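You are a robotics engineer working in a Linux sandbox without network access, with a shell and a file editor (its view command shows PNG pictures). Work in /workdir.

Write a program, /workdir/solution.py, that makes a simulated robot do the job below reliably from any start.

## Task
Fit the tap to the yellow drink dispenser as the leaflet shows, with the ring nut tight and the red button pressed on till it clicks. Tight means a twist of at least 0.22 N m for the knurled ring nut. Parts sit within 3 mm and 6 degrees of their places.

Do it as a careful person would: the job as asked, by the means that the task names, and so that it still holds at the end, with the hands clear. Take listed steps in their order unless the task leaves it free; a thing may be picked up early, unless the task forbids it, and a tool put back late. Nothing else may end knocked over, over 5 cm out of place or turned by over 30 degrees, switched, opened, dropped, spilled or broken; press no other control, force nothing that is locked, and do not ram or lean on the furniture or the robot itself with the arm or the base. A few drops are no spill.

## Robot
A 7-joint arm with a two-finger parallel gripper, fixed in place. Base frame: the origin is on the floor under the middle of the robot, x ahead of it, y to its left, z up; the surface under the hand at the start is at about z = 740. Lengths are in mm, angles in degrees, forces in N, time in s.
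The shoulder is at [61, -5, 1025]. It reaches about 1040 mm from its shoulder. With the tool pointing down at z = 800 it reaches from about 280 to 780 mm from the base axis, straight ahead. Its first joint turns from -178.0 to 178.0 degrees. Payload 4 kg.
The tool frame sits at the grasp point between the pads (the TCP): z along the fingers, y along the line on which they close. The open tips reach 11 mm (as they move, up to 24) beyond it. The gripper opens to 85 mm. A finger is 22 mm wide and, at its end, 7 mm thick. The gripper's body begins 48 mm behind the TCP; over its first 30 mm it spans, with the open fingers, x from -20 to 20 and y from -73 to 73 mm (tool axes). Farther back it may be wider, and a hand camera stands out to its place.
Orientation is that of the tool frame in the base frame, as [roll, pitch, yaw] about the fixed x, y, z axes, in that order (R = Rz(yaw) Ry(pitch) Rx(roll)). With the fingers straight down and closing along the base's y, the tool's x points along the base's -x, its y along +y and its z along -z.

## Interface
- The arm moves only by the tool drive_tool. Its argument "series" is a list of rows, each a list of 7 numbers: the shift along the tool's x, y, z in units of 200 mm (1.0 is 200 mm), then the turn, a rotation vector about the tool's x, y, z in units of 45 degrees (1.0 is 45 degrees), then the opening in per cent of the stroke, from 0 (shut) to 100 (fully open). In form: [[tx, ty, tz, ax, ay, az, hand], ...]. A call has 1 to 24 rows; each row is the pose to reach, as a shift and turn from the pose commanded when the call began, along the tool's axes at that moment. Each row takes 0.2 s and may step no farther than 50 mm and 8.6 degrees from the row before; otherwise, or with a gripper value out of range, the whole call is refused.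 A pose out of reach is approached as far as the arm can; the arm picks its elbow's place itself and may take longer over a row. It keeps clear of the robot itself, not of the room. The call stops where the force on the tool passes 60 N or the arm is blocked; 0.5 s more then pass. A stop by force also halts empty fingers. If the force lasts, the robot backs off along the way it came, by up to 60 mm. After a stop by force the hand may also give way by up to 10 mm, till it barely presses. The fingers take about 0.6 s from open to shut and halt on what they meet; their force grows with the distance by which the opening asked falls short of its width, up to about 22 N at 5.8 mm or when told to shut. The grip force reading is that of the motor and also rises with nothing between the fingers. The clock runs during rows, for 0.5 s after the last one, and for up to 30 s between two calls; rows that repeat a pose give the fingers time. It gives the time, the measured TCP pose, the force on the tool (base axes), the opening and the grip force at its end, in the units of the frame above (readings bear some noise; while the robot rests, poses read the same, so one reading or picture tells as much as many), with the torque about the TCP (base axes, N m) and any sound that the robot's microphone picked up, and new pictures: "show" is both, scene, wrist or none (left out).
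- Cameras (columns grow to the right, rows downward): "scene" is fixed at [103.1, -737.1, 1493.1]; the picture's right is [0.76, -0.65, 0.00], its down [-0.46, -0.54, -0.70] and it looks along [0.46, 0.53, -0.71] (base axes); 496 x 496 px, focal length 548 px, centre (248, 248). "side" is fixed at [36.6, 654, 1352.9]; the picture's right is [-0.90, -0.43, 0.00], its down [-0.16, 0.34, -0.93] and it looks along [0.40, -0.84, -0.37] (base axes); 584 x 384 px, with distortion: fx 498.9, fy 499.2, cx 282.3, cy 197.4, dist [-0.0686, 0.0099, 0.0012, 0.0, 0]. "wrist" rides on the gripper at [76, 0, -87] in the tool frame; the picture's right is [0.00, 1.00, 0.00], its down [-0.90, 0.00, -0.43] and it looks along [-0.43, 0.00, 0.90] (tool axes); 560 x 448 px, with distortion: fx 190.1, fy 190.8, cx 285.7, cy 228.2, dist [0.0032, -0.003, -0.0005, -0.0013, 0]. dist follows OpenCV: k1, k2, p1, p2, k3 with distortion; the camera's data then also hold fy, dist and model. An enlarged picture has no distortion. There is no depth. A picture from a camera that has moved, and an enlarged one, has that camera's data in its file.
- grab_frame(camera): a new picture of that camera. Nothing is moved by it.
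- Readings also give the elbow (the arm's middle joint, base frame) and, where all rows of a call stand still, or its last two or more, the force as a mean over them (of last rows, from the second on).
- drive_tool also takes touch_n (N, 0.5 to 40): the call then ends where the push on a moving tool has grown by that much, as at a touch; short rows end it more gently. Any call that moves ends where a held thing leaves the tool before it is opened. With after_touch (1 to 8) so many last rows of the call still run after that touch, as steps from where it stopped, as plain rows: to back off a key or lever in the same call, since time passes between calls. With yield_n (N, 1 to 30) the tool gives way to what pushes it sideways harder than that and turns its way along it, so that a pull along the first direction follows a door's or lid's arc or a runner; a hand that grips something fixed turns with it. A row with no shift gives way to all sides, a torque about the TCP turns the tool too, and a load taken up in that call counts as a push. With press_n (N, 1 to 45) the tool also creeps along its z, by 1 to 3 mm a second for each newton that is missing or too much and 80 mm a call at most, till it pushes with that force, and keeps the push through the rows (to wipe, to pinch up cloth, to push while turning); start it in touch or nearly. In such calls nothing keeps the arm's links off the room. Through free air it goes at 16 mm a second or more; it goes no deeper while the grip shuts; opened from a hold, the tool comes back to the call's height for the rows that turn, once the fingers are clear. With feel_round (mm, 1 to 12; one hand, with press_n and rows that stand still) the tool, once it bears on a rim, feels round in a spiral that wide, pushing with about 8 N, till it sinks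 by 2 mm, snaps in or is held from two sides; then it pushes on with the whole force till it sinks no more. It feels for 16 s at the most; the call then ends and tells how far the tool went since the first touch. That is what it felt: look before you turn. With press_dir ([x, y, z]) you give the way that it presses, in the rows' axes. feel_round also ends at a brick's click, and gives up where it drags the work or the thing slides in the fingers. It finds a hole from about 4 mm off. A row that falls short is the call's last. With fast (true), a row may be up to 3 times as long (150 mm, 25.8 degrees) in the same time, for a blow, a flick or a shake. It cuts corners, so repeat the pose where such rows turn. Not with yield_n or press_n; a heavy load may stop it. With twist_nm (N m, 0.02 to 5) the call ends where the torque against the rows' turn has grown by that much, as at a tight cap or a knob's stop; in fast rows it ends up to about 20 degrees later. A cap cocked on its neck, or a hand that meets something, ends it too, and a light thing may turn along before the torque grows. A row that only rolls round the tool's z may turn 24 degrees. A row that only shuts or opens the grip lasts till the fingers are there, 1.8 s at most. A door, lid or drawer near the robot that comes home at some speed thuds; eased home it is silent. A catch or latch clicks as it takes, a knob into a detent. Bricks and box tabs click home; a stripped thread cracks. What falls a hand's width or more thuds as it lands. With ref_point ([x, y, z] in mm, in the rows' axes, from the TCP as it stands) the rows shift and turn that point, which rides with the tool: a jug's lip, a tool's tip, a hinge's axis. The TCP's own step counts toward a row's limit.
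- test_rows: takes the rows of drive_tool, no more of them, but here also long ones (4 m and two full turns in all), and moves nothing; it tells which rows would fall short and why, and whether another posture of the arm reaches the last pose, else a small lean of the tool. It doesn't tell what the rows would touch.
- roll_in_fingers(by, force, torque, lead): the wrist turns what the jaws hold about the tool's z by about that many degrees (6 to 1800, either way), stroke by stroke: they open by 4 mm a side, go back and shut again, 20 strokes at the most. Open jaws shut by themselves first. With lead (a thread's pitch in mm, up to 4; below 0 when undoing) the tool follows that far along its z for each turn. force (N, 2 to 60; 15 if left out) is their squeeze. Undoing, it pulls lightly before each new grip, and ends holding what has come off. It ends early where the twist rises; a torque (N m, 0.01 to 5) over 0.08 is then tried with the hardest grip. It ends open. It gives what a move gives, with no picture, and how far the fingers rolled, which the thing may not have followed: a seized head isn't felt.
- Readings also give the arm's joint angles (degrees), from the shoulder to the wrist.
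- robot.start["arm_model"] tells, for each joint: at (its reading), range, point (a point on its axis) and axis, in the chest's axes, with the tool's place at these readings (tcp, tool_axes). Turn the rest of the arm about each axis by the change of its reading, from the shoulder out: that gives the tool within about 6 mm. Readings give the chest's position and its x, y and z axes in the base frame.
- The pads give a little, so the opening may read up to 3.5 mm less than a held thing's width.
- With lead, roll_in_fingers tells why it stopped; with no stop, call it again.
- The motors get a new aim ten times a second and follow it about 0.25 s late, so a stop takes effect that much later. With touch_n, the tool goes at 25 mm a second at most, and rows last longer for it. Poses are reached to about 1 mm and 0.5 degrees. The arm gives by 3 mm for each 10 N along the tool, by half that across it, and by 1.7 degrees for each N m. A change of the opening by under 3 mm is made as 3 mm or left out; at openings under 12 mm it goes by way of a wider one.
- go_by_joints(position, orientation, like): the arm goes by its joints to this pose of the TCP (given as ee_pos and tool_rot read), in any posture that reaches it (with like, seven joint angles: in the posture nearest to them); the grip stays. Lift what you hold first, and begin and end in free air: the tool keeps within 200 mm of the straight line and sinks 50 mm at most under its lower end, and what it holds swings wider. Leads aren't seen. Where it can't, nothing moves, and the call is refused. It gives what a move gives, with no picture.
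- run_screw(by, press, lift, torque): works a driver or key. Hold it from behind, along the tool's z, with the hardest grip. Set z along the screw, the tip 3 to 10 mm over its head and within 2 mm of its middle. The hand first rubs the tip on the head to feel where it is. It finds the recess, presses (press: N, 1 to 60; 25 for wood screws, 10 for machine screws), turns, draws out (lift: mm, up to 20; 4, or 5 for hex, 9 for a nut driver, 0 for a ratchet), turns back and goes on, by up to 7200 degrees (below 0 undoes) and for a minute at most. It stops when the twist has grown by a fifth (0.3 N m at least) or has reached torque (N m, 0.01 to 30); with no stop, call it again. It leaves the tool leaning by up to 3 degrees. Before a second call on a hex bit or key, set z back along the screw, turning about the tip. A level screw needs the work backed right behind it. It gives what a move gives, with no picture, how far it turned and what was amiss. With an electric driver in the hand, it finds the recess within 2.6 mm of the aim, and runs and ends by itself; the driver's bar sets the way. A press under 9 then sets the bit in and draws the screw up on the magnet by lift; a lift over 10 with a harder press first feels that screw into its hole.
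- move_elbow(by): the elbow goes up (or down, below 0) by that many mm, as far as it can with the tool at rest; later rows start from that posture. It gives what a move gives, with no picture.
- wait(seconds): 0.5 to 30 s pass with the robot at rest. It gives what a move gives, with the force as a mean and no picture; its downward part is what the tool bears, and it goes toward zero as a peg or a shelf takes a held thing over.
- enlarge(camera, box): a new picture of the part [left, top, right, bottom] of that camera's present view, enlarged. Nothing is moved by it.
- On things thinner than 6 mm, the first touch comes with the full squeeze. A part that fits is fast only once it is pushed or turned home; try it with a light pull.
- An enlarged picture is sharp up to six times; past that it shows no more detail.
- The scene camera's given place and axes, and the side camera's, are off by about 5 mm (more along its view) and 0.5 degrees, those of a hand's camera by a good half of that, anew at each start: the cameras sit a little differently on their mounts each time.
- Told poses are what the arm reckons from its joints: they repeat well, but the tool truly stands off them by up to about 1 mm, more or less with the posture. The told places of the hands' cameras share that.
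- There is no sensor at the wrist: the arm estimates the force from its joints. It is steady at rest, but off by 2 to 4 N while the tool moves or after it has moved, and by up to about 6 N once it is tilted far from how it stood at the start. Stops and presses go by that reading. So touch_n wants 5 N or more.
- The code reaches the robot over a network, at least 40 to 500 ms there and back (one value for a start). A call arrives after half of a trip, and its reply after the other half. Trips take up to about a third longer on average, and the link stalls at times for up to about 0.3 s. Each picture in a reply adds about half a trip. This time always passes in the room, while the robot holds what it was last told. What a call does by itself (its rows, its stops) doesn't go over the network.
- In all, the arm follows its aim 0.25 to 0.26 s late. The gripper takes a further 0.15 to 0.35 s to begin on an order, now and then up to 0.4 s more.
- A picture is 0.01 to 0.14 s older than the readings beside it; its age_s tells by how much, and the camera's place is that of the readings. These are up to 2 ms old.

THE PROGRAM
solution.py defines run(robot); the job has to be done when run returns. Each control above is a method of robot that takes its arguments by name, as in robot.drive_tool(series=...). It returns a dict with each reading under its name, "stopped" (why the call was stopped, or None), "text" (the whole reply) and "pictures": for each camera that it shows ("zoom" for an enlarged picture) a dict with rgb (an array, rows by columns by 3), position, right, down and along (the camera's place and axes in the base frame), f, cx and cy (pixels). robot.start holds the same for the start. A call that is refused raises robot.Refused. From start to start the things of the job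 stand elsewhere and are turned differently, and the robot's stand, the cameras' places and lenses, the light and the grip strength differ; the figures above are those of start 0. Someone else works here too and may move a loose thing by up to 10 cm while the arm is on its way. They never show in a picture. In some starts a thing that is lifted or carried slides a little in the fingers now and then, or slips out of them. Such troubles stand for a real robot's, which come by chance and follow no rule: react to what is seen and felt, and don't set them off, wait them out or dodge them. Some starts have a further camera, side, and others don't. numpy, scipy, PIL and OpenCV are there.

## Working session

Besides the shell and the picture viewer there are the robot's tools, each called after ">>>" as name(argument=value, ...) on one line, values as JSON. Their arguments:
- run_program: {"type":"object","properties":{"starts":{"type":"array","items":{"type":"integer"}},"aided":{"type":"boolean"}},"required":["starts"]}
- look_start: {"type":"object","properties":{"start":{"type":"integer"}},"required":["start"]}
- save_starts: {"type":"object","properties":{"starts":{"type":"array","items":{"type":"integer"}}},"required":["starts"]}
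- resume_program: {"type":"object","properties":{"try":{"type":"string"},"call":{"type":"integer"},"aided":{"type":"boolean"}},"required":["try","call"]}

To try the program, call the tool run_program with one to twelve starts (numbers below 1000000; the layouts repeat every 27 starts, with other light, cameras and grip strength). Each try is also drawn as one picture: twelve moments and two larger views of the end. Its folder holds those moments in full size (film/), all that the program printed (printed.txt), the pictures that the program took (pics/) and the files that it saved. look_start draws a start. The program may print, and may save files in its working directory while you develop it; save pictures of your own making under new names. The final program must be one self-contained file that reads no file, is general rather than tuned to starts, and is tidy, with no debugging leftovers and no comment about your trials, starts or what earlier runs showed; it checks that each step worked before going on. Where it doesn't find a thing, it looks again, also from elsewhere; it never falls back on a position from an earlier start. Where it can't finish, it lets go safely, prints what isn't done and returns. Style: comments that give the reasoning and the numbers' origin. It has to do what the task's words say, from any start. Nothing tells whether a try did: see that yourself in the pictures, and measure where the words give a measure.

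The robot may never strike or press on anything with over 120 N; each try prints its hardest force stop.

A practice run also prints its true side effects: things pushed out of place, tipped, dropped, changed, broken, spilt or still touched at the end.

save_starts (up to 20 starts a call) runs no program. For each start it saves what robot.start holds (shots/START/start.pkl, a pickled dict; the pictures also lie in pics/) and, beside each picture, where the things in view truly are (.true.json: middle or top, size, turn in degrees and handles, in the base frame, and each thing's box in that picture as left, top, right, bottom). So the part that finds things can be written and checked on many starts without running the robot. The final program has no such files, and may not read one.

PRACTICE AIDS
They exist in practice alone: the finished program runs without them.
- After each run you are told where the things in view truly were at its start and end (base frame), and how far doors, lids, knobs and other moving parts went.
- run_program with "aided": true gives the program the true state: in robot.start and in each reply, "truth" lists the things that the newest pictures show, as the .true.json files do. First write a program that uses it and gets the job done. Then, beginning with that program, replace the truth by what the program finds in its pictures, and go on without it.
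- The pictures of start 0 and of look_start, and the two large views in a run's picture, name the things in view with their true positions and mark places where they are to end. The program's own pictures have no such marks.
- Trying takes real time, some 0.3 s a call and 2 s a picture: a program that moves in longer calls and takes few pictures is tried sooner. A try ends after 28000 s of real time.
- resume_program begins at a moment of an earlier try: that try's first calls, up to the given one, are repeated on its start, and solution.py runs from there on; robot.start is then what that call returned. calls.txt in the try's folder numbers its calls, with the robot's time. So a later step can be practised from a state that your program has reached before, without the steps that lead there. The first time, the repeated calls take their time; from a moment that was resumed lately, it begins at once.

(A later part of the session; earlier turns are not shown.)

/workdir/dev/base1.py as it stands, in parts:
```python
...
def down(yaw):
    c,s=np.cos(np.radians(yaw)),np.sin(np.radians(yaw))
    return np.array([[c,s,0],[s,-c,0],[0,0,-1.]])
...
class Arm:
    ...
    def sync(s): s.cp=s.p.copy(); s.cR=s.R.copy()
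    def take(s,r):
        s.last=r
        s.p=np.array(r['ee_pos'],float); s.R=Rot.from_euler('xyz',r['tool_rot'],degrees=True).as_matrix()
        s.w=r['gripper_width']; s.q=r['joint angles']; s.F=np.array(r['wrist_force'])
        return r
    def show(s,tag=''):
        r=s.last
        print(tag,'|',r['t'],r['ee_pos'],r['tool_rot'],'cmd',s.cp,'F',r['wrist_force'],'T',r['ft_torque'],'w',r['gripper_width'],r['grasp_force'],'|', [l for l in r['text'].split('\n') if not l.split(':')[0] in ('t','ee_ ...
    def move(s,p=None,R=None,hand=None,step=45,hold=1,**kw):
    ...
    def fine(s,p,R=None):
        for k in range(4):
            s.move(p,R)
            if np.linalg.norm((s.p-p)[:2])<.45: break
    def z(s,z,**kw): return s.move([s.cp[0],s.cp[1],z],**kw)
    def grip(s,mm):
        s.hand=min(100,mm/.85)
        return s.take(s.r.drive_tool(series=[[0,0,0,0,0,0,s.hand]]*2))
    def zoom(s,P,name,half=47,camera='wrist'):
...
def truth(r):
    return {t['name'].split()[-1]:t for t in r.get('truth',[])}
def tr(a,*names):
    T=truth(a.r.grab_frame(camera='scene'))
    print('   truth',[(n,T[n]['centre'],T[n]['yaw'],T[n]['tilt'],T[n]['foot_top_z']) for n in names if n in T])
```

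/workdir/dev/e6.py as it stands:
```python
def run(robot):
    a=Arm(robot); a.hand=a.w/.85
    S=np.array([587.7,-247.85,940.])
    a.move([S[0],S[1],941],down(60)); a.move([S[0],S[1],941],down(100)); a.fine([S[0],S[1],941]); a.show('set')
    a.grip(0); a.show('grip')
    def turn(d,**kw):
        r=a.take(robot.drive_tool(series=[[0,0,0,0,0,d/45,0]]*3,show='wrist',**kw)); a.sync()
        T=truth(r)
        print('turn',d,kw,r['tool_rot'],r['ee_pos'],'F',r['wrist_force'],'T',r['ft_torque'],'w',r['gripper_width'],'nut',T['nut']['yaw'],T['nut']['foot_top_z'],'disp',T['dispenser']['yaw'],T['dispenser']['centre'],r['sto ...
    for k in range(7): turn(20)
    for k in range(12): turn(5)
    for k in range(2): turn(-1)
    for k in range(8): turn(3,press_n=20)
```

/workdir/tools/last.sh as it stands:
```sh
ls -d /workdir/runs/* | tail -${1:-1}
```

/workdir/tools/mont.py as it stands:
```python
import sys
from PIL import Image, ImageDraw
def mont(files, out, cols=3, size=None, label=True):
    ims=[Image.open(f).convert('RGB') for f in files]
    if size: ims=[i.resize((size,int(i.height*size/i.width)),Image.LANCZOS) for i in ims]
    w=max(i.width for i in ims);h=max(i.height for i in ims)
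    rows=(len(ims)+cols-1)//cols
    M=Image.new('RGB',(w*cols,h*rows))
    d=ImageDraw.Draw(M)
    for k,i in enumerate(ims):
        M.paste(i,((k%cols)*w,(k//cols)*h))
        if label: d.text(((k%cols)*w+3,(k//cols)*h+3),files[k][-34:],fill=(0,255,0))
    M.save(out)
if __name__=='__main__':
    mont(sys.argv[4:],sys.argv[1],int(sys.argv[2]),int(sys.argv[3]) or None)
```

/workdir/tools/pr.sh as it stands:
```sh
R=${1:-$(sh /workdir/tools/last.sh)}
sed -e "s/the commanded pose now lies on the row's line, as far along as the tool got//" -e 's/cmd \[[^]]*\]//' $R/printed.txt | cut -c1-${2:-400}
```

```bash
cd /workdir; sh tools/pr.sh | head -18
```

```text
set | 148.4 [588.0, -247.9, 940.8] [179.8, 0.2, 118.5]  F [-1.4, 2.8, -1.2] T [-0.39, -0.41, -0.05] w 53.3 0.0 | []
grip | 150.6 [587.7, -248.1, 940.9] [179.6, 0.3, 118.5]  F [-1.7, 3.1, -1.2] T [-0.4, -0.44, -0.01] w 35.3 21.6 | []
turn 20 {} [179.6, 0.2, 118.5] [587.7, -248.1, 940.9] F [-1.6, 3.0, -1.2] T [-0.4, -0.39, 0.0] w 35.3 nut -12.0 [916.0, 930.0] disp -47.0 [531.0, -186.0, 840.0] None []
turn 20 {} [179.6, 0.4, 118.1] [587.5, -248.2, 940.8] F [1.9, 1.7, -0.8] T [-0.4, -0.28, -0.05] w 35.3 nut -13.0 [916.0, 930.0] disp -47.0 [531.0, -186.0, 840.0] None []
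turn 20 {} [179.7, 0.4, 117.9] [587.2, -248.3, 940.8] F [2.7, 1.6, 0.6] T [-0.32, -0.21, -0.02] w 35.3 nut -13.0 [916.0, 930.0] disp -48.0 [530.0, -186.0, 840.0] None []
turn 20 {} [179.3, 0.6, 117.6] [585.9, -248.8, 941.0] F [3.6, 2.7, 0.4] T [-0.49, -0.16, 0.01] w 35.3 nut -14.0 [916.0, 930.0] disp -48.0 [530.0, -186.0, 840.0] None []
turn 20 {} [179.3, 0.8, 117.1] [584.6, -248.4, 940.6] F [3.2, 1.0, 0.7] T [-0.43, -0.11, 0.01] w 35.3 nut -15.0 [916.0, 930.0] disp -48.0 [529.0, -186.0, 840.0] None []
turn 20 {} [179.2, 0.9, 116.7] [583.0, -248.8, 940.8] F [2.2, 0.5, 1.3] T [-0.38, 0.04, 0.08] w 35.3 nut -16.0 [916.0, 930.0] disp -49.0 [528.0, -186.0, 840.0] None []
turn 20 {} [179.3, 0.8, 116.7] [583.0, -248.8, 940.8] F [3.5, -0.6, 1.2] T [-0.37, 0.12, 0.08] w 35.3 nut -16.0 [916.0, 930.0] disp -49.0 [528.0, -186.0, 840.0] None []
turn 5 {} [179.1, 0.7, 116.1] [581.3, -248.5, 940.7] F [3.6, 0.3, 1.6] T [-0.45, 0.0, 0.07] w 35.3 nut -17.0 [916.0, 930.0] disp -49.0 [526.0, -186.0, 840.0] None []
turn 5 {} [179.0, 1.3, 115.7] [580.1, -248.6, 940.7] F [4.3, 0.7, 2.7] T [-0.34, 0.06, 0.14] w 35.3 nut -17.0 [916.0, 930.0] disp -49.0 [526.0, -185.0, 840.0] None []
turn 5 {} [178.9, 1.3, 115.3] [578.9, -248.6, 940.7] F [4.8, 0.2, 2.8] T [-0.29, 0.07, 0.06] w 35.3 nut -18.0 [916.0, 930.0] disp -50.0 [525.0, -185.0, 840.0] None []
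turn 5 {} [178.7, 1.2, 114.9] [577.5, -248.7, 940.6] F [5.3, 0.4, 3.8] T [-0.24, 0.16, -0.01] w 35.3 nut -18.0 [916.0, 930.0] disp -50.0 [524.0, -185.0, 840.0] None []
turn 5 {} [178.6, 1.3, 114.4] [575.7, -249.0, 940.5] F [4.4, 0.0, 2.4] T [-0.22, 0.01, -0.04] w 35.3 nut -19.0 [916.0, 930.0] disp -50.0 [523.0, -185.0, 840.0] None []
turn 5 {} [178.5, 1.3, 114.0] [574.3, -249.2, 940.4] F [4.5, 0.4, 3.6] T [-0.32, 0.14, -0.12] w 35.3 nut -19.0 [916.0, 930.0] disp -51.0 [522.0, -185.0, 840.0] None []
turn 5 {} [178.1, 1.6, 113.6] [573.0, -249.3, 940.2] F [3.6, 1.5, 4.1] T [-0.27, -0.05, -0.04] w 35.3 nut -20.0 [916.0, 930.0] disp -51.0 [521.0, -184.0, 840.0] None []
turn 5 {} [178.1, 1.7, 113.2] [572.2, -249.2, 940.4] F [4.9, 0.6, 2.4] T [-0.32, 0.05, -0.03] w 35.3 nut -20.0 [916.0, 930.0] disp -51.0 [520.0, -184.0, 840.0] None []
turn 5 {} [177.8, 1.7, 112.8] [570.8, -249.2, 940.0] F [5.0, 0.7, 3.8] T [-0.27, 0.11, 0.04] w 35.3 nut -21.0 [916.0, 930.0] disp -52.0 [519.0, -184.0, 840.0] None []
```

```bash
cd /workdir; python3 - <<'EOF'
s=open('dev/e6.py').read()
s=s.replace("a.move([S[0],S[1],941],down(60)); a.move([S[0],S[1],941],down(100));","print(a.q); a.move([S[0],S[1],941],down(-100)); a.move([S[0],S[1],941],down(60)); print(a.q);")
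open('dev/e6.py','w').write(s)
EOF
cat dev/base1.py dev/e6.py > solution.py
```

```text
(no output)
```

>>> resume_program(try="008_start0", call=50, aided=true)

```text
start 0: the program ran to its end; ended at 197 s after 33 calls; force stops 0; side effects: tap spout is still touched; tap nut is still touched; picture: runs/010_start0/film.png
truly, at the start (base frame, mm): drink dispenser middle [531.0, -186.0, 840.0], turned -47.0 degrees; tap seal middle [434.0, -384.0, 752.0], turned 113.0 degrees; tap spout middle [493.0, -424.0, 758.0], turned -90.0 degrees; valve stem middle [438.0, -569.0, 760.0], turned -109.0 degrees; knurled ring nut middle [496.0, -561.0, 747.0], turned 153.0 degrees; tap button middle [555.0, -402.0, 759.0], turned -90.0 degrees
truly, at the end (base frame, mm): drink dispenser middle [532.0, -185.0, 840.0], turned -48.0 degrees; tap seal middle [588.0, -248.0, 891.0], turned 116.0 degrees; tap spout middle [598.0, -259.0, 905.0], turned -48.0 degrees; valve stem middle [438.0, -569.0, 760.0], turned -109.0 degrees; knurled ring nut middle [589.0, -248.0, 922.0], turned 133.0 degrees; tap button middle [555.0, -402.0, 759.0], turned -90.0 degrees; dispenser leaflet middle [819.0, -319.0, 873.0], turned -97.0 degrees; tap parts board middle [495.0, -440.0, 752.0], turned -90.0 degrees
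turn 5 {} [179.9, 0.1, -124.8] [587.4, -247.9, 940.4] F [-0.4, 2.6, 0.3] T [-0.3, -0.16, 0.01] w 35.3 nut 162.0 [915.0, 929.0] disp -47.0 [530.0, -185.0, 840.0] None []
turn 5 {} [179.9, 0.0, -129.7] [587.4, -247.8, 940.4] F [0.5, 1.5, -3.5] T [-0.12, 0.0, 0.2] w 35.3 nut 157.0 [915.0, 929.0] disp -47.0 [530.0, -185.0, 840.0] None []
turn 5 {} [179.8, 0.0, -134.4] [587.3, -247.6, 940.3] F [-1.2, 3.1, -3.5] T [-0.48, -0.16, 0.03] w 35.3 nut 153.0 [915.0, 929.0] disp -47.0 [530.0, -185.0, 840.0] None []
turn 5 {} [179.7, -0.2, -139.3] [587.7, -247.4, 940.4] F [-2.9, 2.7, -4.5] T [-0.71, -0.25, 0.27] w 35.3 nut 148.0 [915.0, 929.0] disp -48.0 [531.0, -185.0, 840.0] None []
turn -1 {} [179.6, 0.0, -139.0] [587.8, -247.4, 940.3] F [-0.5, 4.0, -4.2] T [-0.6, -0.21, -0.01] w 34.8 nut 148.0 [915.0, 929.0] disp -47.0 [531.0, -185.0, 840.0] None []
turn -1 {} [179.6, 0.0, -138.2] [587.8, -247.3, 940.4] F [-0.9, 4.4, -4.7] T [-0.68, -0.21, -0.06] w 34.8 nut 148.0 [915.0, 929.0] disp -47.0 [531.0, -185.0, 840.0] None []
turn 3 {'press_n': 20} [-180.0, 0.3, -140.3] [587.7, -247.3, 940.0] F [-2.7, 5.7, 17.7] T [-0.33, 0.02, 0.2] w 34.8 nut 146.0 [915.0, 929.0] disp -47.0 [531.0, -185.0, 840.0] None []
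turn 3 {'press_n': 20} [-179.9, 0.4, -143.4] [587.7, -247.2, 933.7] F [-4.5, 6.1, 15.6] T [-0.29, -0.36, 0.2] w 35.3 nut 146.0 [915.0, 929.0] disp -47.0 [531.0, -185.0, 840.0] None []
turn 3 {'press_n': 20} [-179.8, 0.5, -146.1] [587.8, -247.1, 933.2] F [-3.2, 5.3, 18.1] T [-0.18, -0.07, 0.26] w 35.3 nut 144.0 [915.0, 929.0] disp -47.0 [531.0, -185.0, 840.0] None []
turn 3 {'press_n': 20} [-179.4, 0.4, -149.4] [587.9, -247.3, 932.8] F [-2.8, 7.4, 20.7] T [-0.43, -0.08, 0.42] w 35.3 nut 141.0 [915.0, 929.0] disp -47.0 [531.0, -185.0, 840.0] None []
turn 3 {'press_n': 20} [-179.4, 0.5, -152.1] [588.2, -247.5, 932.7] F [-1.6, 5.5, 20.6] T [-0.34, -0.34, 0.45] w 35.3 nut 138.0 [915.0, 929.0] disp -48.0 [531.0, -185.0, 840.0] None []
turn 3 {'press_n': 20} [-179.4, 0.7, -155.2] [588.3, -247.4, 932.6] F [-2.6, 5.7, 20.5] T [-0.45, -0.47, 0.5] w 35.5 nut 135.0 [915.0, 929.0] disp -48.0 [531.0, -185.0, 840.0] None []
turn 3 {'press_n': 20} [-179.3, 0.6, -157.7] [588.7, -247.2, 932.7] F [-3.0, 5.5, 20.2] T [-0.36, -0.47, 0.47] w 35.5 nut 134.0 [915.0, 929.0] disp -48.0 [531.0, -185.0, 840.0] None []
turn 3 {'press_n': 20} [-179.3, 0.7, -160.9] [589.3, -246.8, 932.7] F [-1.2, 4.6, 19.6] T [-0.27, -0.42, 0.53] w 35.5 nut 133.0 [915.0, 929.0] disp -48.0 [532.0, -185.0, 840.0] None []
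```

```bash
cd /workdir; sh tools/pr.sh | head -20
```

```text
[-4.0, 46.8, 46.3, 65.7, -32.5, 79.5, -161.4]
[-32.7, 43.2, -15.4, 63.5, 10.6, 74.8, 78.7]
set | 149.1 [587.5, -247.6, 940.9] [-179.8, -0.2, 60.2]  F [0.2, 2.9, -1.6] T [-0.35, -0.2, 0.08] w 53.3 0.0 | []
grip | 150.7 [587.9, -248.0, 941.0] [-179.9, -0.2, 60.2]  F [2.6, 1.6, -2.0] T [-0.38, -0.14, 0.11] w 35.3 22.4 | []
turn 20 {} [-179.9, -0.1, 40.2] [588.1, -248.1, 940.8] F [1.4, -0.3, -1.6] T [-0.11, -0.4, 0.06] w 35.3 nut -32.0 [916.0, 930.0] disp -47.0 [530.0, -186.0, 840.0] None []
turn 20 {} [-179.9, 0.1, 20.3] [587.7, -248.4, 940.6] F [1.0, 0.5, -1.2] T [-0.28, 0.03, 0.0] w 35.3 nut -52.0 [916.0, 930.0] disp -48.0 [530.0, -186.0, 840.0] None []
turn 20 {} [-179.9, 0.0, 0.2] [588.3, -247.7, 940.5] F [0.6, 1.3, -1.3] T [-0.63, -0.33, 0.14] w 35.3 nut -73.0 [915.0, 929.0] disp -47.0 [530.0, -186.0, 840.0] None []
turn 20 {} [-179.7, -0.1, -19.7] [588.2, -247.6, 940.4] F [0.5, -0.2, -0.9] T [-0.16, 0.03, 0.0] w 35.3 nut -92.0 [915.0, 929.0] disp -47.0 [530.0, -185.0, 840.0] None []
turn 20 {} [-179.8, 0.1, -39.8] [587.9, -247.6, 940.3] F [-0.6, 0.8, -1.0] T [-0.1, -0.54, 0.02] w 35.3 nut -113.0 [915.0, 929.0] disp -47.0 [530.0, -185.0, 840.0] None []
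turn 20 {} [-179.9, 0.1, -59.7] [587.9, -247.9, 940.5] F [-1.4, 1.7, -0.2] T [-0.17, -0.46, 0.08] w 35.3 nut -133.0 [915.0, 929.0] disp -47.0 [530.0, -185.0, 840.0] None []
turn 20 {} [-180.0, 0.1, -79.9] [587.8, -247.9, 940.5] F [-1.4, 1.4, 0.4] T [-0.12, -0.42, 0.06] w 35.3 nut -153.0 [915.0, 929.0] disp -47.0 [530.0, -185.0, 840.0] None []
turn 5 {} [180.0, 0.1, -84.8] [587.7, -248.0, 940.4] F [-1.2, 2.3, 0.2] T [-0.21, -0.43, 0.05] w 35.3 nut -158.0 [915.0, 929.0] disp -47.0 [530.0, -185.0, 840.0] None []
turn 5 {} [-180.0, 0.1, -89.7] [587.7, -248.0, 940.4] F [-0.4, 1.8, 0.5] T [-0.16, -0.2, 0.05] w 35.3 nut -163.0 [915.0, 929.0] disp -47.0 [530.0, -185.0, 840.0] None []
turn 5 {} [179.9, 0.1, -95.0] [587.7, -248.0, 940.4] F [0.1, 2.3, -1.7] T [-0.36, -0.15, 0.13] w 35.3 nut -168.0 [915.0, 929.0] disp -47.0 [530.0, -185.0, 840.0] None []
turn 5 {} [179.9, 0.1, -99.7] [587.6, -248.0, 940.4] F [0.9, 2.4, -1.0] T [-0.31, -0.1, 0.06] w 35.3 nut -173.0 [915.0, 929.0] disp -47.0 [530.0, -185.0, 840.0] None []
turn 5 {} [179.9, 0.1, -104.5] [587.6, -248.0, 940.4] F [-0.8, 1.8, -0.6] T [-0.33, -0.21, 0.22] w 35.3 nut -177.0 [915.0, 929.0] disp -47.0 [530.0, -185.0, 840.0] None []
turn 5 {} [179.9, 0.1, -109.9] [587.5, -247.9, 940.4] F [-0.1, 2.7, -0.7] T [-0.34, -0.07, 0.17] w 35.3 nut 177.0 [915.0, 929.0] disp -47.0 [530.0, -185.0, 840.0] None []
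turn 5 {} [180.0, 0.1, -114.6] [587.4, -247.9, 940.4] F [1.3, 3.0, -0.1] T [-0.52, 0.13, 0.13] w 35.3 nut 172.0 [915.0, 929.0] disp -47.0 [530.0, -185.0, 840.0] None []
turn 5 {} [-179.9, 0.1, -119.5] [587.4, -247.9, 940.4] F [0.1, 2.7, -0.1] T [-0.42, -0.02, 0.1] w 35.3 nut 168.0 [915.0, 929.0] disp -47.0 [530.0, -185.0, 840.0] None []
turn 5 {} [179.9, 0.1, -124.8] [587.4, -247.9, 940.4] F [-0.4, 2.6, 0.3] T [-0.3, -0.16, 0.01] w 35.3 nut 162.0 [915.0, 929.0] disp -47.0 [530.0, -185.0, 840.0] None []
```

```bash
cd /workdir; cat > dev/e6.py <<'EOF'
def run(robot):
    a=Arm(robot); a.hand=a.w/.85
    S=np.array([587.7,-247.85,940.])
    a.move([S[0],S[1],941],down(-100)); a.move([S[0],S[1],941],down(60)); a.fine([S[0],S[1],941])
    a.grip(0)
    a.move([S[0],S[1],940.6],down(-40)); a.grip(50); a.move([S[0],S[1],940.6],down(60)); a.fine([S[0],S[1],940.4]); a.grip(0); a.show('grip')
    def turn(d,n,**kw):
        Ts=[]
        for k in range(n):
            r=a.take(robot.drive_tool(series=[[0,0,0,0,0,d/45,0]],**kw)); a.sync(); Ts.append(r['ft_torque'][2])
        T=truth(robot.grab_frame(camera='wrist'))
        print('turn',d,kw,r['tool_rot'],r['ee_pos'],'F',r['wrist_force'],'Tz %.3f'%np.mean(Ts),Ts,'w',r['gripper_width'],'nut',T['nut']['yaw'],'disp',T['dispenser']['yaw'],T['dispenser']['centre'],[l for l in r['text'].split('\n') if 'sound' in l or 'heard' in l])
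    for k in range(4): turn(3,5)
    for k in range(12): turn(1.5,5)
    for k in range(5): turn(1.5,5,press_n=9)
EOF
cat dev/base1.py dev/e6.py > solution.py
```

```text
(no output)
```

>>> resume_program(try="008_start0", call=50, aided=true)

```text
start 0: the program ran to its end; ended at 285 s after 138 calls; force stops 0; side effects: tap nut is still touched; picture: runs/011_start0/film.png
truly, at the start (base frame, mm): drink dispenser middle [531.0, -186.0, 840.0], turned -47.0 degrees; tap seal middle [434.0, -384.0, 752.0], turned 113.0 degrees; tap spout middle [493.0, -424.0, 758.0], turned -90.0 degrees; valve stem middle [438.0, -569.0, 760.0], turned -109.0 degrees; knurled ring nut middle [496.0, -561.0, 747.0], turned 153.0 degrees; tap button middle [555.0, -402.0, 759.0], turned -90.0 degrees
truly, at the end (base frame, mm): drink dispenser middle [578.0, -163.0, 840.0], turned -82.0 degrees; tap seal middle [589.0, -247.0, 891.0], turned 82.0 degrees; tap spout middle [591.0, -262.0, 905.0], turned -83.0 degrees; valve stem middle [438.0, -569.0, 760.0], turned -109.0 degrees; knurled ring nut middle [590.0, -247.0, 922.0], turned 103.0 degrees; tap button middle [555.0, -402.0, 759.0], turned -90.0 degrees; dispenser leaflet middle [819.0, -319.0, 873.0], turned -97.0 degrees; tap parts board middle [495.0, -440.0, 752.0], turned -90.0 degrees
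 -0.02, 0.03, 0.05, 0.1] w 34.8 nut 171.0 disp -47.0 [530.0, -186.0, 840.0] []
turn 1.5 {} [179.9, 0.2, -29.6] [588.0, -248.2, 939.8] F [-0.4, 2.5, -2.2] Tz 0.046 [0.04, 0.03, 0.07, 0.02, 0.07] w 34.8 nut 164.0 disp -47.0 [530.0, -186.0, 840.0] []
turn 1.5 {} [180.0, 0.2, -37.2] [588.0, -248.4, 939.9] F [-0.2, 1.6, -1.3] Tz 0.190 [0.17, 0.12, 0.18, 0.27, 0.21] w 34.8 nut 156.0 disp -47.0 [530.0, -186.0, 840.0] []
turn 1.5 {} [179.8, 0.3, -44.6] [587.9, -248.8, 939.9] F [-1.1, 1.3, -1.2] Tz 0.256 [0.27, 0.2, 0.18, 0.32, 0.31] w 34.8 nut 149.0 disp -48.0 [530.0, -186.0, 840.0] []
turn 1.5 {} [179.8, 0.1, -51.7] [588.0, -248.2, 940.3] F [-3.2, 1.4, -1.2] Tz 0.290 [0.26, 0.28, 0.35, 0.27, 0.29] w 34.8 nut 143.0 disp -50.0 [532.0, -184.0, 840.0] []
turn 1.5 {} [180.0, 0.2, -59.2] [587.2, -247.9, 940.3] F [-2.7, 2.2, -1.6] Tz 0.254 [0.25, 0.23, 0.23, 0.29, 0.27] w 34.8 nut 136.0 disp -55.0 [538.0, -178.0, 840.0] []
turn 1.5 {} [179.9, 0.5, -66.8] [587.8, -247.7, 940.6] F [-3.0, 1.5, -1.4] Tz 0.260 [0.25, 0.25, 0.24, 0.34, 0.22] w 34.8 nut 129.0 disp -61.0 [546.0, -173.0, 840.0] []
turn 1.5 {} [179.9, 0.3, -74.4] [587.6, -248.3, 940.6] F [-2.5, 2.4, -2.2] Tz 0.180 [0.07, 0.21, 0.23, 0.22, 0.17] w 34.8 nut 122.0 disp -67.0 [555.0, -169.0, 840.0] []
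turn 1.5 {} [179.7, 0.2, -81.9] [587.7, -247.7, 940.5] F [-2.7, 2.4, -1.8] Tz 0.238 [0.18, 0.25, 0.16, 0.3, 0.3] w 34.8 nut 115.0 disp -74.0 [564.0, -166.0, 840.0] []
turn 1.5 {} [179.7, 0.3, -89.1] [587.6, -247.9, 940.5] F [-3.1, 3.5, -2.3] Tz 0.308 [0.3, 0.3, 0.3, 0.36, 0.28] w 35.3 nut 108.0 disp -80.0 [572.0, -164.0, 840.0] []
turn 1.5 {'press_n': 9} [179.8, -0.1, -97.1] [587.7, -248.9, 938.9] F [-5.9, 3.8, 8.3] Tz 0.394 [0.41, 0.44, 0.38, 0.38, 0.36] w 35.5 nut 107.0 disp -80.0 [574.0, -164.0, 840.0] []
turn 1.5 {'press_n': 9} [180.0, -0.1, -104.5] [587.4, -249.3, 936.5] F [-4.8, 3.0, 8.7] Tz 0.282 [0.42, 0.32, 0.21, 0.26, 0.2] w 36.0 nut 106.0 disp -80.0 [574.0, -164.0, 840.0] []
turn 1.5 {'press_n': 9} [179.7, -0.1, -112.1] [587.1, -249.4, 934.4] F [-4.0, 1.9, 8.1] Tz 0.242 [0.23, 0.28, 0.2, 0.23, 0.27] w 35.5 nut 106.0 disp -80.0 [574.0, -164.0, 840.0] []
turn 1.5 {'press_n': 9} [180.0, -0.1, -119.1] [586.9, -249.2, 933.2] F [-4.7, 2.0, 7.3] Tz 0.250 [0.15, 0.06, 0.32, 0.36, 0.36] w 34.8 nut 105.0 disp -80.0 [574.0, -164.0, 840.0] []
turn 1.5 {'press_n': 9} [179.9, 0.2, -126.6] [587.8, -248.4, 932.2] F [-3.0, 2.4, 7.6] Tz 0.458 [0.42, 0.42, 0.55, 0.45, 0.45] w 35.3 nut 103.0 disp -82.0 [578.0, -163.0, 840.0] []
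```

```bash
cd /workdir; sh tools/pr.sh | head -11
```

```text
grip | 167.2 [588.0, -247.7, 939.3] [-179.9, 0.0, 60.0]  F [0.7, 1.4, 0.5] T [-0.26, -0.1, 0.08] w 35.5 21.8 | []
turn 3 {} [-179.7, 0.0, 45.3] [588.1, -247.8, 939.3] F [-0.4, 3.0, -3.9] Tz 0.150 [0.06, 0.13, 0.16, 0.17, 0.23] w 35.5 nut -127.0 disp -48.0 [530.0, -186.0, 840.0] []
turn 3 {} [-179.7, 0.0, 30.5] [588.4, -247.9, 939.2] F [-0.5, 2.5, -3.3] Tz 0.072 [0.18, 0.1, -0.01, 0.02, 0.07] w 35.5 nut -141.0 disp -47.0 [530.0, -186.0, 840.0] []
turn 3 {} [-179.7, 0.0, 15.2] [588.1, -248.2, 939.4] F [0.8, 2.6, -2.9] Tz 0.120 [0.14, 0.16, 0.07, 0.13, 0.1] w 35.5 nut -156.0 disp -47.0 [530.0, -186.0, 840.0] []
turn 3 {} [-179.8, 0.0, 0.3] [587.5, -248.1, 939.8] F [1.2, 1.3, -2.5] Tz 0.072 [0.09, 0.08, 0.11, 0.05, 0.03] w 35.5 nut -171.0 disp -48.0 [530.0, -186.0, 840.0] []
turn 1.5 {} [-179.8, 0.1, -7.1] [587.8, -248.5, 939.5] F [0.3, 0.9, -2.7] Tz 0.086 [0.09, 0.1, 0.09, 0.11, 0.04] w 35.5 nut -177.0 disp -48.0 [530.0, -186.0, 840.0] []
turn 1.5 {} [-179.9, 0.0, -14.6] [587.9, -248.6, 940.0] F [0.0, 1.2, -0.9] Tz 0.030 [0.03, 0.03, 0.06, 0.02, 0.01] w 35.3 nut 178.0 disp -47.0 [530.0, -186.0, 840.0] []
turn 1.5 {} [180.0, 0.3, -22.2] [588.0, -248.2, 939.7] F [0.2, 2.1, -0.4] Tz 0.044 [0.06, -0.02, 0.03, 0.05, 0.1] w 34.8 nut 171.0 disp -47.0 [530.0, -186.0, 840.0] []
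turn 1.5 {} [179.9, 0.2, -29.6] [588.0, -248.2, 939.8] F [-0.4, 2.5, -2.2] Tz 0.046 [0.04, 0.03, 0.07, 0.02, 0.07] w 34.8 nut 164.0 disp -47.0 [530.0, -186.0, 840.0] []
turn 1.5 {} [180.0, 0.2, -37.2] [588.0, -248.4, 939.9] F [-0.2, 1.6, -1.3] Tz 0.190 [0.17, 0.12, 0.18, 0.27, 0.21] w 34.8 nut 156.0 disp -47.0 [530.0, -186.0, 840.0] []
turn 1.5 {} [179.8, 0.3, -44.6] [587.9, -248.8, 939.9] F [-1.1, 1.3, -1.2] Tz 0.256 [0.27, 0.2, 0.18, 0.32, 0.31] w 34.8 nut 149.0 disp -48.0 [530.0, -186.0, 840.0] []
```

```bash
cd /workdir; cat > dev/e7.py <<'EOF'
def run(robot):
    a=Arm(robot); a.hand=a.w/.85
    S=np.array([587.4,-248.2,940.])
    a.z(1010); print(a.q); a.move(R=down(-90)); a.zoom(S-[0,0,15],'after_nut',50)
    P=np.array([437.3,-567.75,740]); a.move([420,-500,1010],down(-130),hand=30/.85)
    a.move([P[0],P[1],840]); a.fine([P[0],P[1],820]); a.z(P[2]+31+24); a.show('at stem')
    a.grip(0); a.show('gripped')
    a.z(850); a.move([420,-500,1020]); a.show('lifted'); a.zoom(a.p-[0,0,30],'stem_up',50)
    a.move([S[0],S[1],1020]); a.fine([S[0],S[1],1000]); a.show('over'); a.zoom(a.p-[0,0,40],'stem_over',50)
    a.z(955,touch_n=6,step=3); a.show('down'); tr(a,'stem')
    a.zoom(S-[0,0,0],'stem_down_sc',42,'scene')
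    a.grip(30); a.z(1010); tr(a,'stem')
    a.zoom(S-[0,0,0],'stem_rel_sc',42,'scene'); a.zoom(S,'stem_rel',47)
    P=np.array([554.6,-401.2,748]); a.move([P[0],P[1],1010],down(-130),hand=42/.85)
    a.fine([P[0],P[1],820]); a.z(P[2]+8+24); a.show('at button')
    a.grip(0); a.show('gripped')
    a.z(1010); a.move([S[0],S[1],1010]); a.fine([S[0],S[1],990]); a.show('over'); a.zoom(a.p-[0,0,25],'button_over',50)
    a.z(950,touch_n=6,step=3); a.show('down'); tr(a,'stem','button')
    a.zoom(S-[0,0,0],'button_down_sc',42,'scene')
    for k in range(6):
        a.z(a.cp[2]-1.5); a.show('push'); tr(a,'stem','button')
    a.grip(40); a.z(1000); tr(a,'stem','button'); a.zoom(S-[0,0,0],'button_rel_sc',42,'scene'); a.zoom(S,'button_rel',47)
    a.grip(0); a.z(960,touch_n=6,step=3); a.show('touch')
    for k in range(8):
        a.z(a.cp[2]-1.5); a.show('push'); tr(a,'stem','button')
        if a.F[2]>35: break
    a.z(1000); tr(a,'stem','button','nut','dispenser'); a.zoom(S-[0,0,0],'button_end_sc',42,'scene'); a.zoom(S,'button_end',47)
EOF
cat dev/base1.py dev/e7.py > solution.py
```

```text
(no output)
```

>>> resume_program(try="008_start0", call=54, aided=true)

```text
start 0: the program ran to its end; ended at 278 s after 87 calls; force stops 0; side effects: none; picture: runs/012_start0/film.png
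truly, at the start (base frame, mm): drink dispenser middle [531.0, -186.0, 840.0], turned -47.0 degrees; tap seal middle [434.0, -384.0, 752.0], turned 113.0 degrees; tap spout middle [493.0, -424.0, 758.0], turned -90.0 degrees; valve stem middle [438.0, -569.0, 760.0], turned -109.0 degrees; knurled ring nut middle [496.0, -561.0, 747.0], turned 153.0 degrees; tap button middle [555.0, -402.0, 759.0], turned -90.0 degrees
truly, at the end (base frame, mm): drink dispenser middle [539.0, -179.0, 840.0], turned -55.0 degrees; tap seal middle [587.0, -250.0, 891.0], turned 109.0 degrees; tap spout middle [596.0, -261.0, 905.0], turned -55.0 degrees; valve stem middle [588.0, -249.0, 930.0], turned -109.0 degrees; knurled ring nut middle [588.0, -249.0, 922.0], turned 133.0 degrees; tap button middle [588.0, -249.0, 944.0], turned -88.0 degrees; dispenser leaflet middle [819.0, -319.0, 873.0], turned -97.0 degrees; tap parts board middle [495.0, -440.0, 752.0], turned -90.0 degrees
tool got"]
push | 262.6 [587.7, -248.9, 979.2] [179.9, 0.1, -130.1] cmd [ 587.58 -248.78  978.3 ] F [-1.5, 2.6, 2.6] T [-0.27, -0.25, 0.07] w 0.0 12.0 | []
   truth [('stem', [588.0, -249.0, 930.0], -109.0, 0, [910.0, 950.0]), ('button', [588.0, -249.0, 944.0], -88.0, 0, [932.0, 955.0])]
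push | 264.2 [587.6, -248.9, 979.1] [180.0, 0.1, -130.1] cmd [ 587.58 -248.78  976.8 ] F [-1.9, 2.7, 4.6] T [-0.25, -0.25, 0.05] w 0.0 12.1 | []
   truth [('stem', [588.0, -249.0, 930.0], -109.0, 0, [910.0, 950.0]), ('button', [588.0, -249.0, 944.0], -88.0, 0, [932.0, 955.0])]
push | 265.8 [587.7, -248.9, 979.1] [180.0, 0.1, -130.1] cmd [ 587.58 -248.78  975.3 ] F [-2.2, 2.9, 6.1] T [-0.24, -0.24, 0.05] w 0.0 12.0 | []
   truth [('stem', [588.0, -249.0, 930.0], -109.0, 0, [910.0, 950.0]), ('button', [588.0, -249.0, 944.0], -88.0, 0, [932.0, 955.0])]
push | 267.5 [587.7, -249.0, 979.1] [-179.9, 0.2, -130.1] cmd [ 587.58 -248.78  973.8 ] F [-2.8, 3.3, 9.0] T [-0.22, -0.22, 0.06] w 0.0 12.1 | []
   truth [('stem', [588.0, -249.0, 930.0], -109.0, 0, [910.0, 950.0]), ('button', [588.0, -249.0, 944.0], -88.0, 0, [932.0, 955.0])]
push | 269.1 [587.8, -249.0, 979.1] [-179.9, 0.2, -130.1] cmd [ 587.58 -248.78  972.3 ] F [-3.1, 3.5, 10.4] T [-0.22, -0.21, 0.05] w 0.0 12.1 | []
   truth [('stem', [588.0, -249.0, 930.0], -109.0, 0, [910.0, 950.0]), ('button', [588.0, -249.0, 944.0], -88.0, 0, [932.0, 955.0])]
push | 270.8 [587.8, -249.0, 979.1] [-179.8, 0.2, -130.1] cmd [ 587.58 -248.78  970.8 ] F [-3.9, 3.8, 13.2] T [-0.23, -0.19, 0.06] w 0.0 11.8 | []
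   truth [('stem', [588.0, -249.0, 930.0], -109.0, 0, [910.0, 950.0]), ('button', [588.0, -249.0, 944.0], -88.0, 0, [932.0, 955.0])]
push | 272.5 [587.9, -249.0, 979.0] [-179.8, 0.2, -130.1] cmd [ 587.58 -248.78  969.3 ] F [-4.3, 4.2, 14.8] T [-0.2, -0.17, 0.06] w 0.0 11.9 | []
   truth [('stem', [588.0, -249.0, 930.0], -109.0, 0, [910.0, 950.0]), ('button', [588.0, -249.0, 944.0], -88.0, 0, [932.0, 955.0])]
push | 274.2 [588.0, -249.1, 979.0] [-179.5, 0.2, -130.1] cmd [ 587.58 -248.78  967.8 ] F [-3.2, 3.4, 16.9] T [-0.24, -0.18, 0.05] w 0.0 12.2 | []
   truth [('stem', [588.0, -249.0, 930.0], -109.0, 0, [910.0, 950.0]), ('button', [588.0, -249.0, 944.0], -88.0, 0, [932.0, 955.0])]
   truth [('stem', [588.0, -249.0, 930.0], -109.0, 0, [910.0, 950.0]), ('button', [588.0, -249.0, 944.0], -88.0, 0, [932.0, 955.0]), ('nut', [588.0, -249.0, 922.0], 133.0, 0, [915.0, 929.0]), ('dispenser', [539.0, -179.0, 840.0], -55.0, 0, [740.0, 940.0])]
```

```bash
cd /workdir; R=$(sh tools/last.sh); sh tools/pr.sh | head -32; python3 tools/mont.py /tmp/a.png 6 330 $(ls -tr $R/z_*.png)
```

```text
[-19.4, 40.1, 13.7, 55.2, -8.9, 85.9, -32.4]
at stem | 197.6 [437.3, -567.6, 795.3] [-180.0, 0.2, -130.2]  F [-0.3, 1.6, -1.5] T [-0.11, -0.2, 0.14] w 30.0 0.1 | []
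gripped | 199.2 [437.3, -567.6, 795.3] [-180.0, 0.2, -130.2]  F [-0.3, 1.7, -1.2] T [-0.13, -0.2, 0.13] w 14.9 21.6 | []
lifted | 202.6 [419.4, -499.4, 1020.2] [-180.0, 0.2, -130.1]  F [0.1, 2.2, -1.1] T [-0.19, -0.24, 0.07] w 14.9 22.1 | []
over | 211.1 [587.4, -248.8, 1000.2] [-180.0, 0.1, -130.1]  F [-0.6, 1.2, -0.8] T [-0.2, -0.33, 0.1] w 14.9 21.6 | []
down | 216.0 [587.5, -247.8, 964.9] [-180.0, 0.1, -130.1]  F [-0.1, 2.1, 1.0] T [-0.21, -0.2, 0.04] w 14.9 22.0 | ["stopped in row 15: the force on the tool changed by as much as was asked; "]
   truth [('stem', [588.0, -249.0, 930.0], -109.0, 0, [910.0, 950.0])]
   truth [('stem', [588.0, -249.0, 930.0], -109.0, 0, [910.0, 950.0])]
at button | 228.1 [554.8, -401.3, 779.6] [179.9, 0.2, -130.2]  F [0.1, 1.8, -0.2] T [-0.16, -0.09, 0.08] w 41.5 0.0 | []
gripped | 230.2 [555.2, -401.0, 780.5] [180.0, 0.2, -130.2]  F [0.1, 1.8, -0.3] T [-0.16, -0.1, 0.05] w 26.4 21.7 | []
over | 235.7 [587.3, -248.4, 990.3] [-179.9, 0.0, -130.1]  F [-0.2, 1.9, -0.6] T [-0.25, -0.1, 0.03] w 26.4 22.2 | []
down | 239.6 [587.4, -248.8, 965.8] [-179.9, 0.0, -130.1]  F [-1.5, 2.5, -0.1] T [-0.27, -0.25, 0.11] w 26.4 22.0 | ["stopped in row 10: the force on the tool changed by as much as was asked; "]
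   truth [('stem', [588.0, -249.0, 930.0], -109.0, 0, [910.0, 950.0]), ('button', [588.0, -250.0, 945.0], -90.0, 0, [933.0, 957.0])]
push | 242.3 [587.4, -248.9, 965.8] [-179.8, 0.0, -130.1]  F [-1.9, 2.7, 2.3] T [-0.27, -0.24, 0.1] w 26.4 21.8 | []
   truth [('stem', [588.0, -249.0, 930.0], -109.0, 0, [910.0, 950.0]), ('button', [588.0, -250.0, 945.0], -90.0, 0, [933.0, 956.0])]
push | 244.0 [587.5, -248.9, 965.7] [-179.8, 0.0, -130.1]  F [-2.3, 2.9, 3.7] T [-0.25, -0.23, 0.11] w 26.4 21.5 | []
   truth [('stem', [588.0, -249.0, 930.0], -109.0, 0, [910.0, 950.0]), ('button', [588.0, -250.0, 945.0], -90.0, 0, [933.0, 956.0])]
push | 245.7 [587.6, -248.9, 965.7] [-179.8, 0.0, -130.1]  F [-2.6, 3.1, 5.2] T [-0.24, -0.21, 0.11] w 26.4 22.2 | []
   truth [('stem', [588.0, -249.0, 930.0], -109.0, 0, [910.0, 950.0]), ('button', [588.0, -250.0, 945.0], -90.0, 0, [933.0, 956.0])]
push | 247.3 [587.7, -248.9, 965.5] [-179.7, 0.0, -130.1]  F [-3.1, 3.4, 7.8] T [-0.25, -0.18, 0.1] w 26.4 21.6 | []
   truth [('stem', [588.0, -249.0, 930.0], -109.0, 0, [910.0, 950.0]), ('button', [588.0, -250.0, 945.0], -89.0, 0, [933.0, 956.0])]
push | 249.0 [587.9, -248.9, 965.1] [-179.7, 0.1, -130.1]  F [-3.6, 3.5, 9.3] T [-0.24, -0.17, 0.11] w 26.4 22.3 | []
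   truth [('stem', [588.0, -249.0, 930.0], -109.0, 0, [910.0, 950.0]), ('button', [588.0, -250.0, 945.0], -88.0, 0, [933.0, 956.0])]
push | 250.7 [587.5, -248.5, 964.2] [-179.7, 0.0, -130.1]  F [-4.2, 3.7, 10.5] T [-0.2, -0.16, 0.13] w 26.4 21.7 | ['heard: snap']
   truth [('stem', [588.0, -249.0, 930.0], -109.0, 0, [910.0, 950.0]), ('button', [588.0, -249.0, 944.0], -88.0, 0, [932.0, 955.0])]
   truth [('stem', [588.0, -249.0, 930.0], -109.0, 0, [910.0, 950.0]), ('button', [588.0, -249.0, 944.0], -88.0, 0, [932.0, 955.0])]
touch | 261.3 [587.5, -248.7, 979.2] [179.8, 0.1, -130.2]  F [-1.5, 2.6, 0.2] T [-0.26, -0.26, 0.05] w 0.0 15.3 | ["stopped in row 10: the force on the tool changed by as much as was asked; "]
push | 262.6 [587.7, -248.9, 979.2] [179.9, 0.1, -130.1]  F [-1.5, 2.6, 2.6] T [-0.27, -0.25, 0.07] w 0.0 12.0 | []
   truth [('stem', [588.0, -249.0, 930.0], -109.0, 0, [910.0, 950.0]), ('button', [588.0, -249.0, 944.0], -88.0, 0, [932.0, 955.0])]
push | 264.2 [587.6, -248.9, 979.1] [180.0, 0.1, -130.1]  F [-1.9, 2.7, 4.6] T [-0.25, -0.25, 0.05] w 0.0 12.1 | []
   truth [('stem', [588.0, -249.0, 930.0], -109.0, 0, [910.0, 950.0]), ('button', [588.0, -249.0, 944.0], -88.0, 0, [932.0, 955.0])]
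push | 265.8 [587.7, -248.9, 979.1] [180.0, 0.1, -130.1]  F [-2.2, 2.9, 6.1] T [-0.24, -0.24, 0.05] w 0.0 12.0 | []
```

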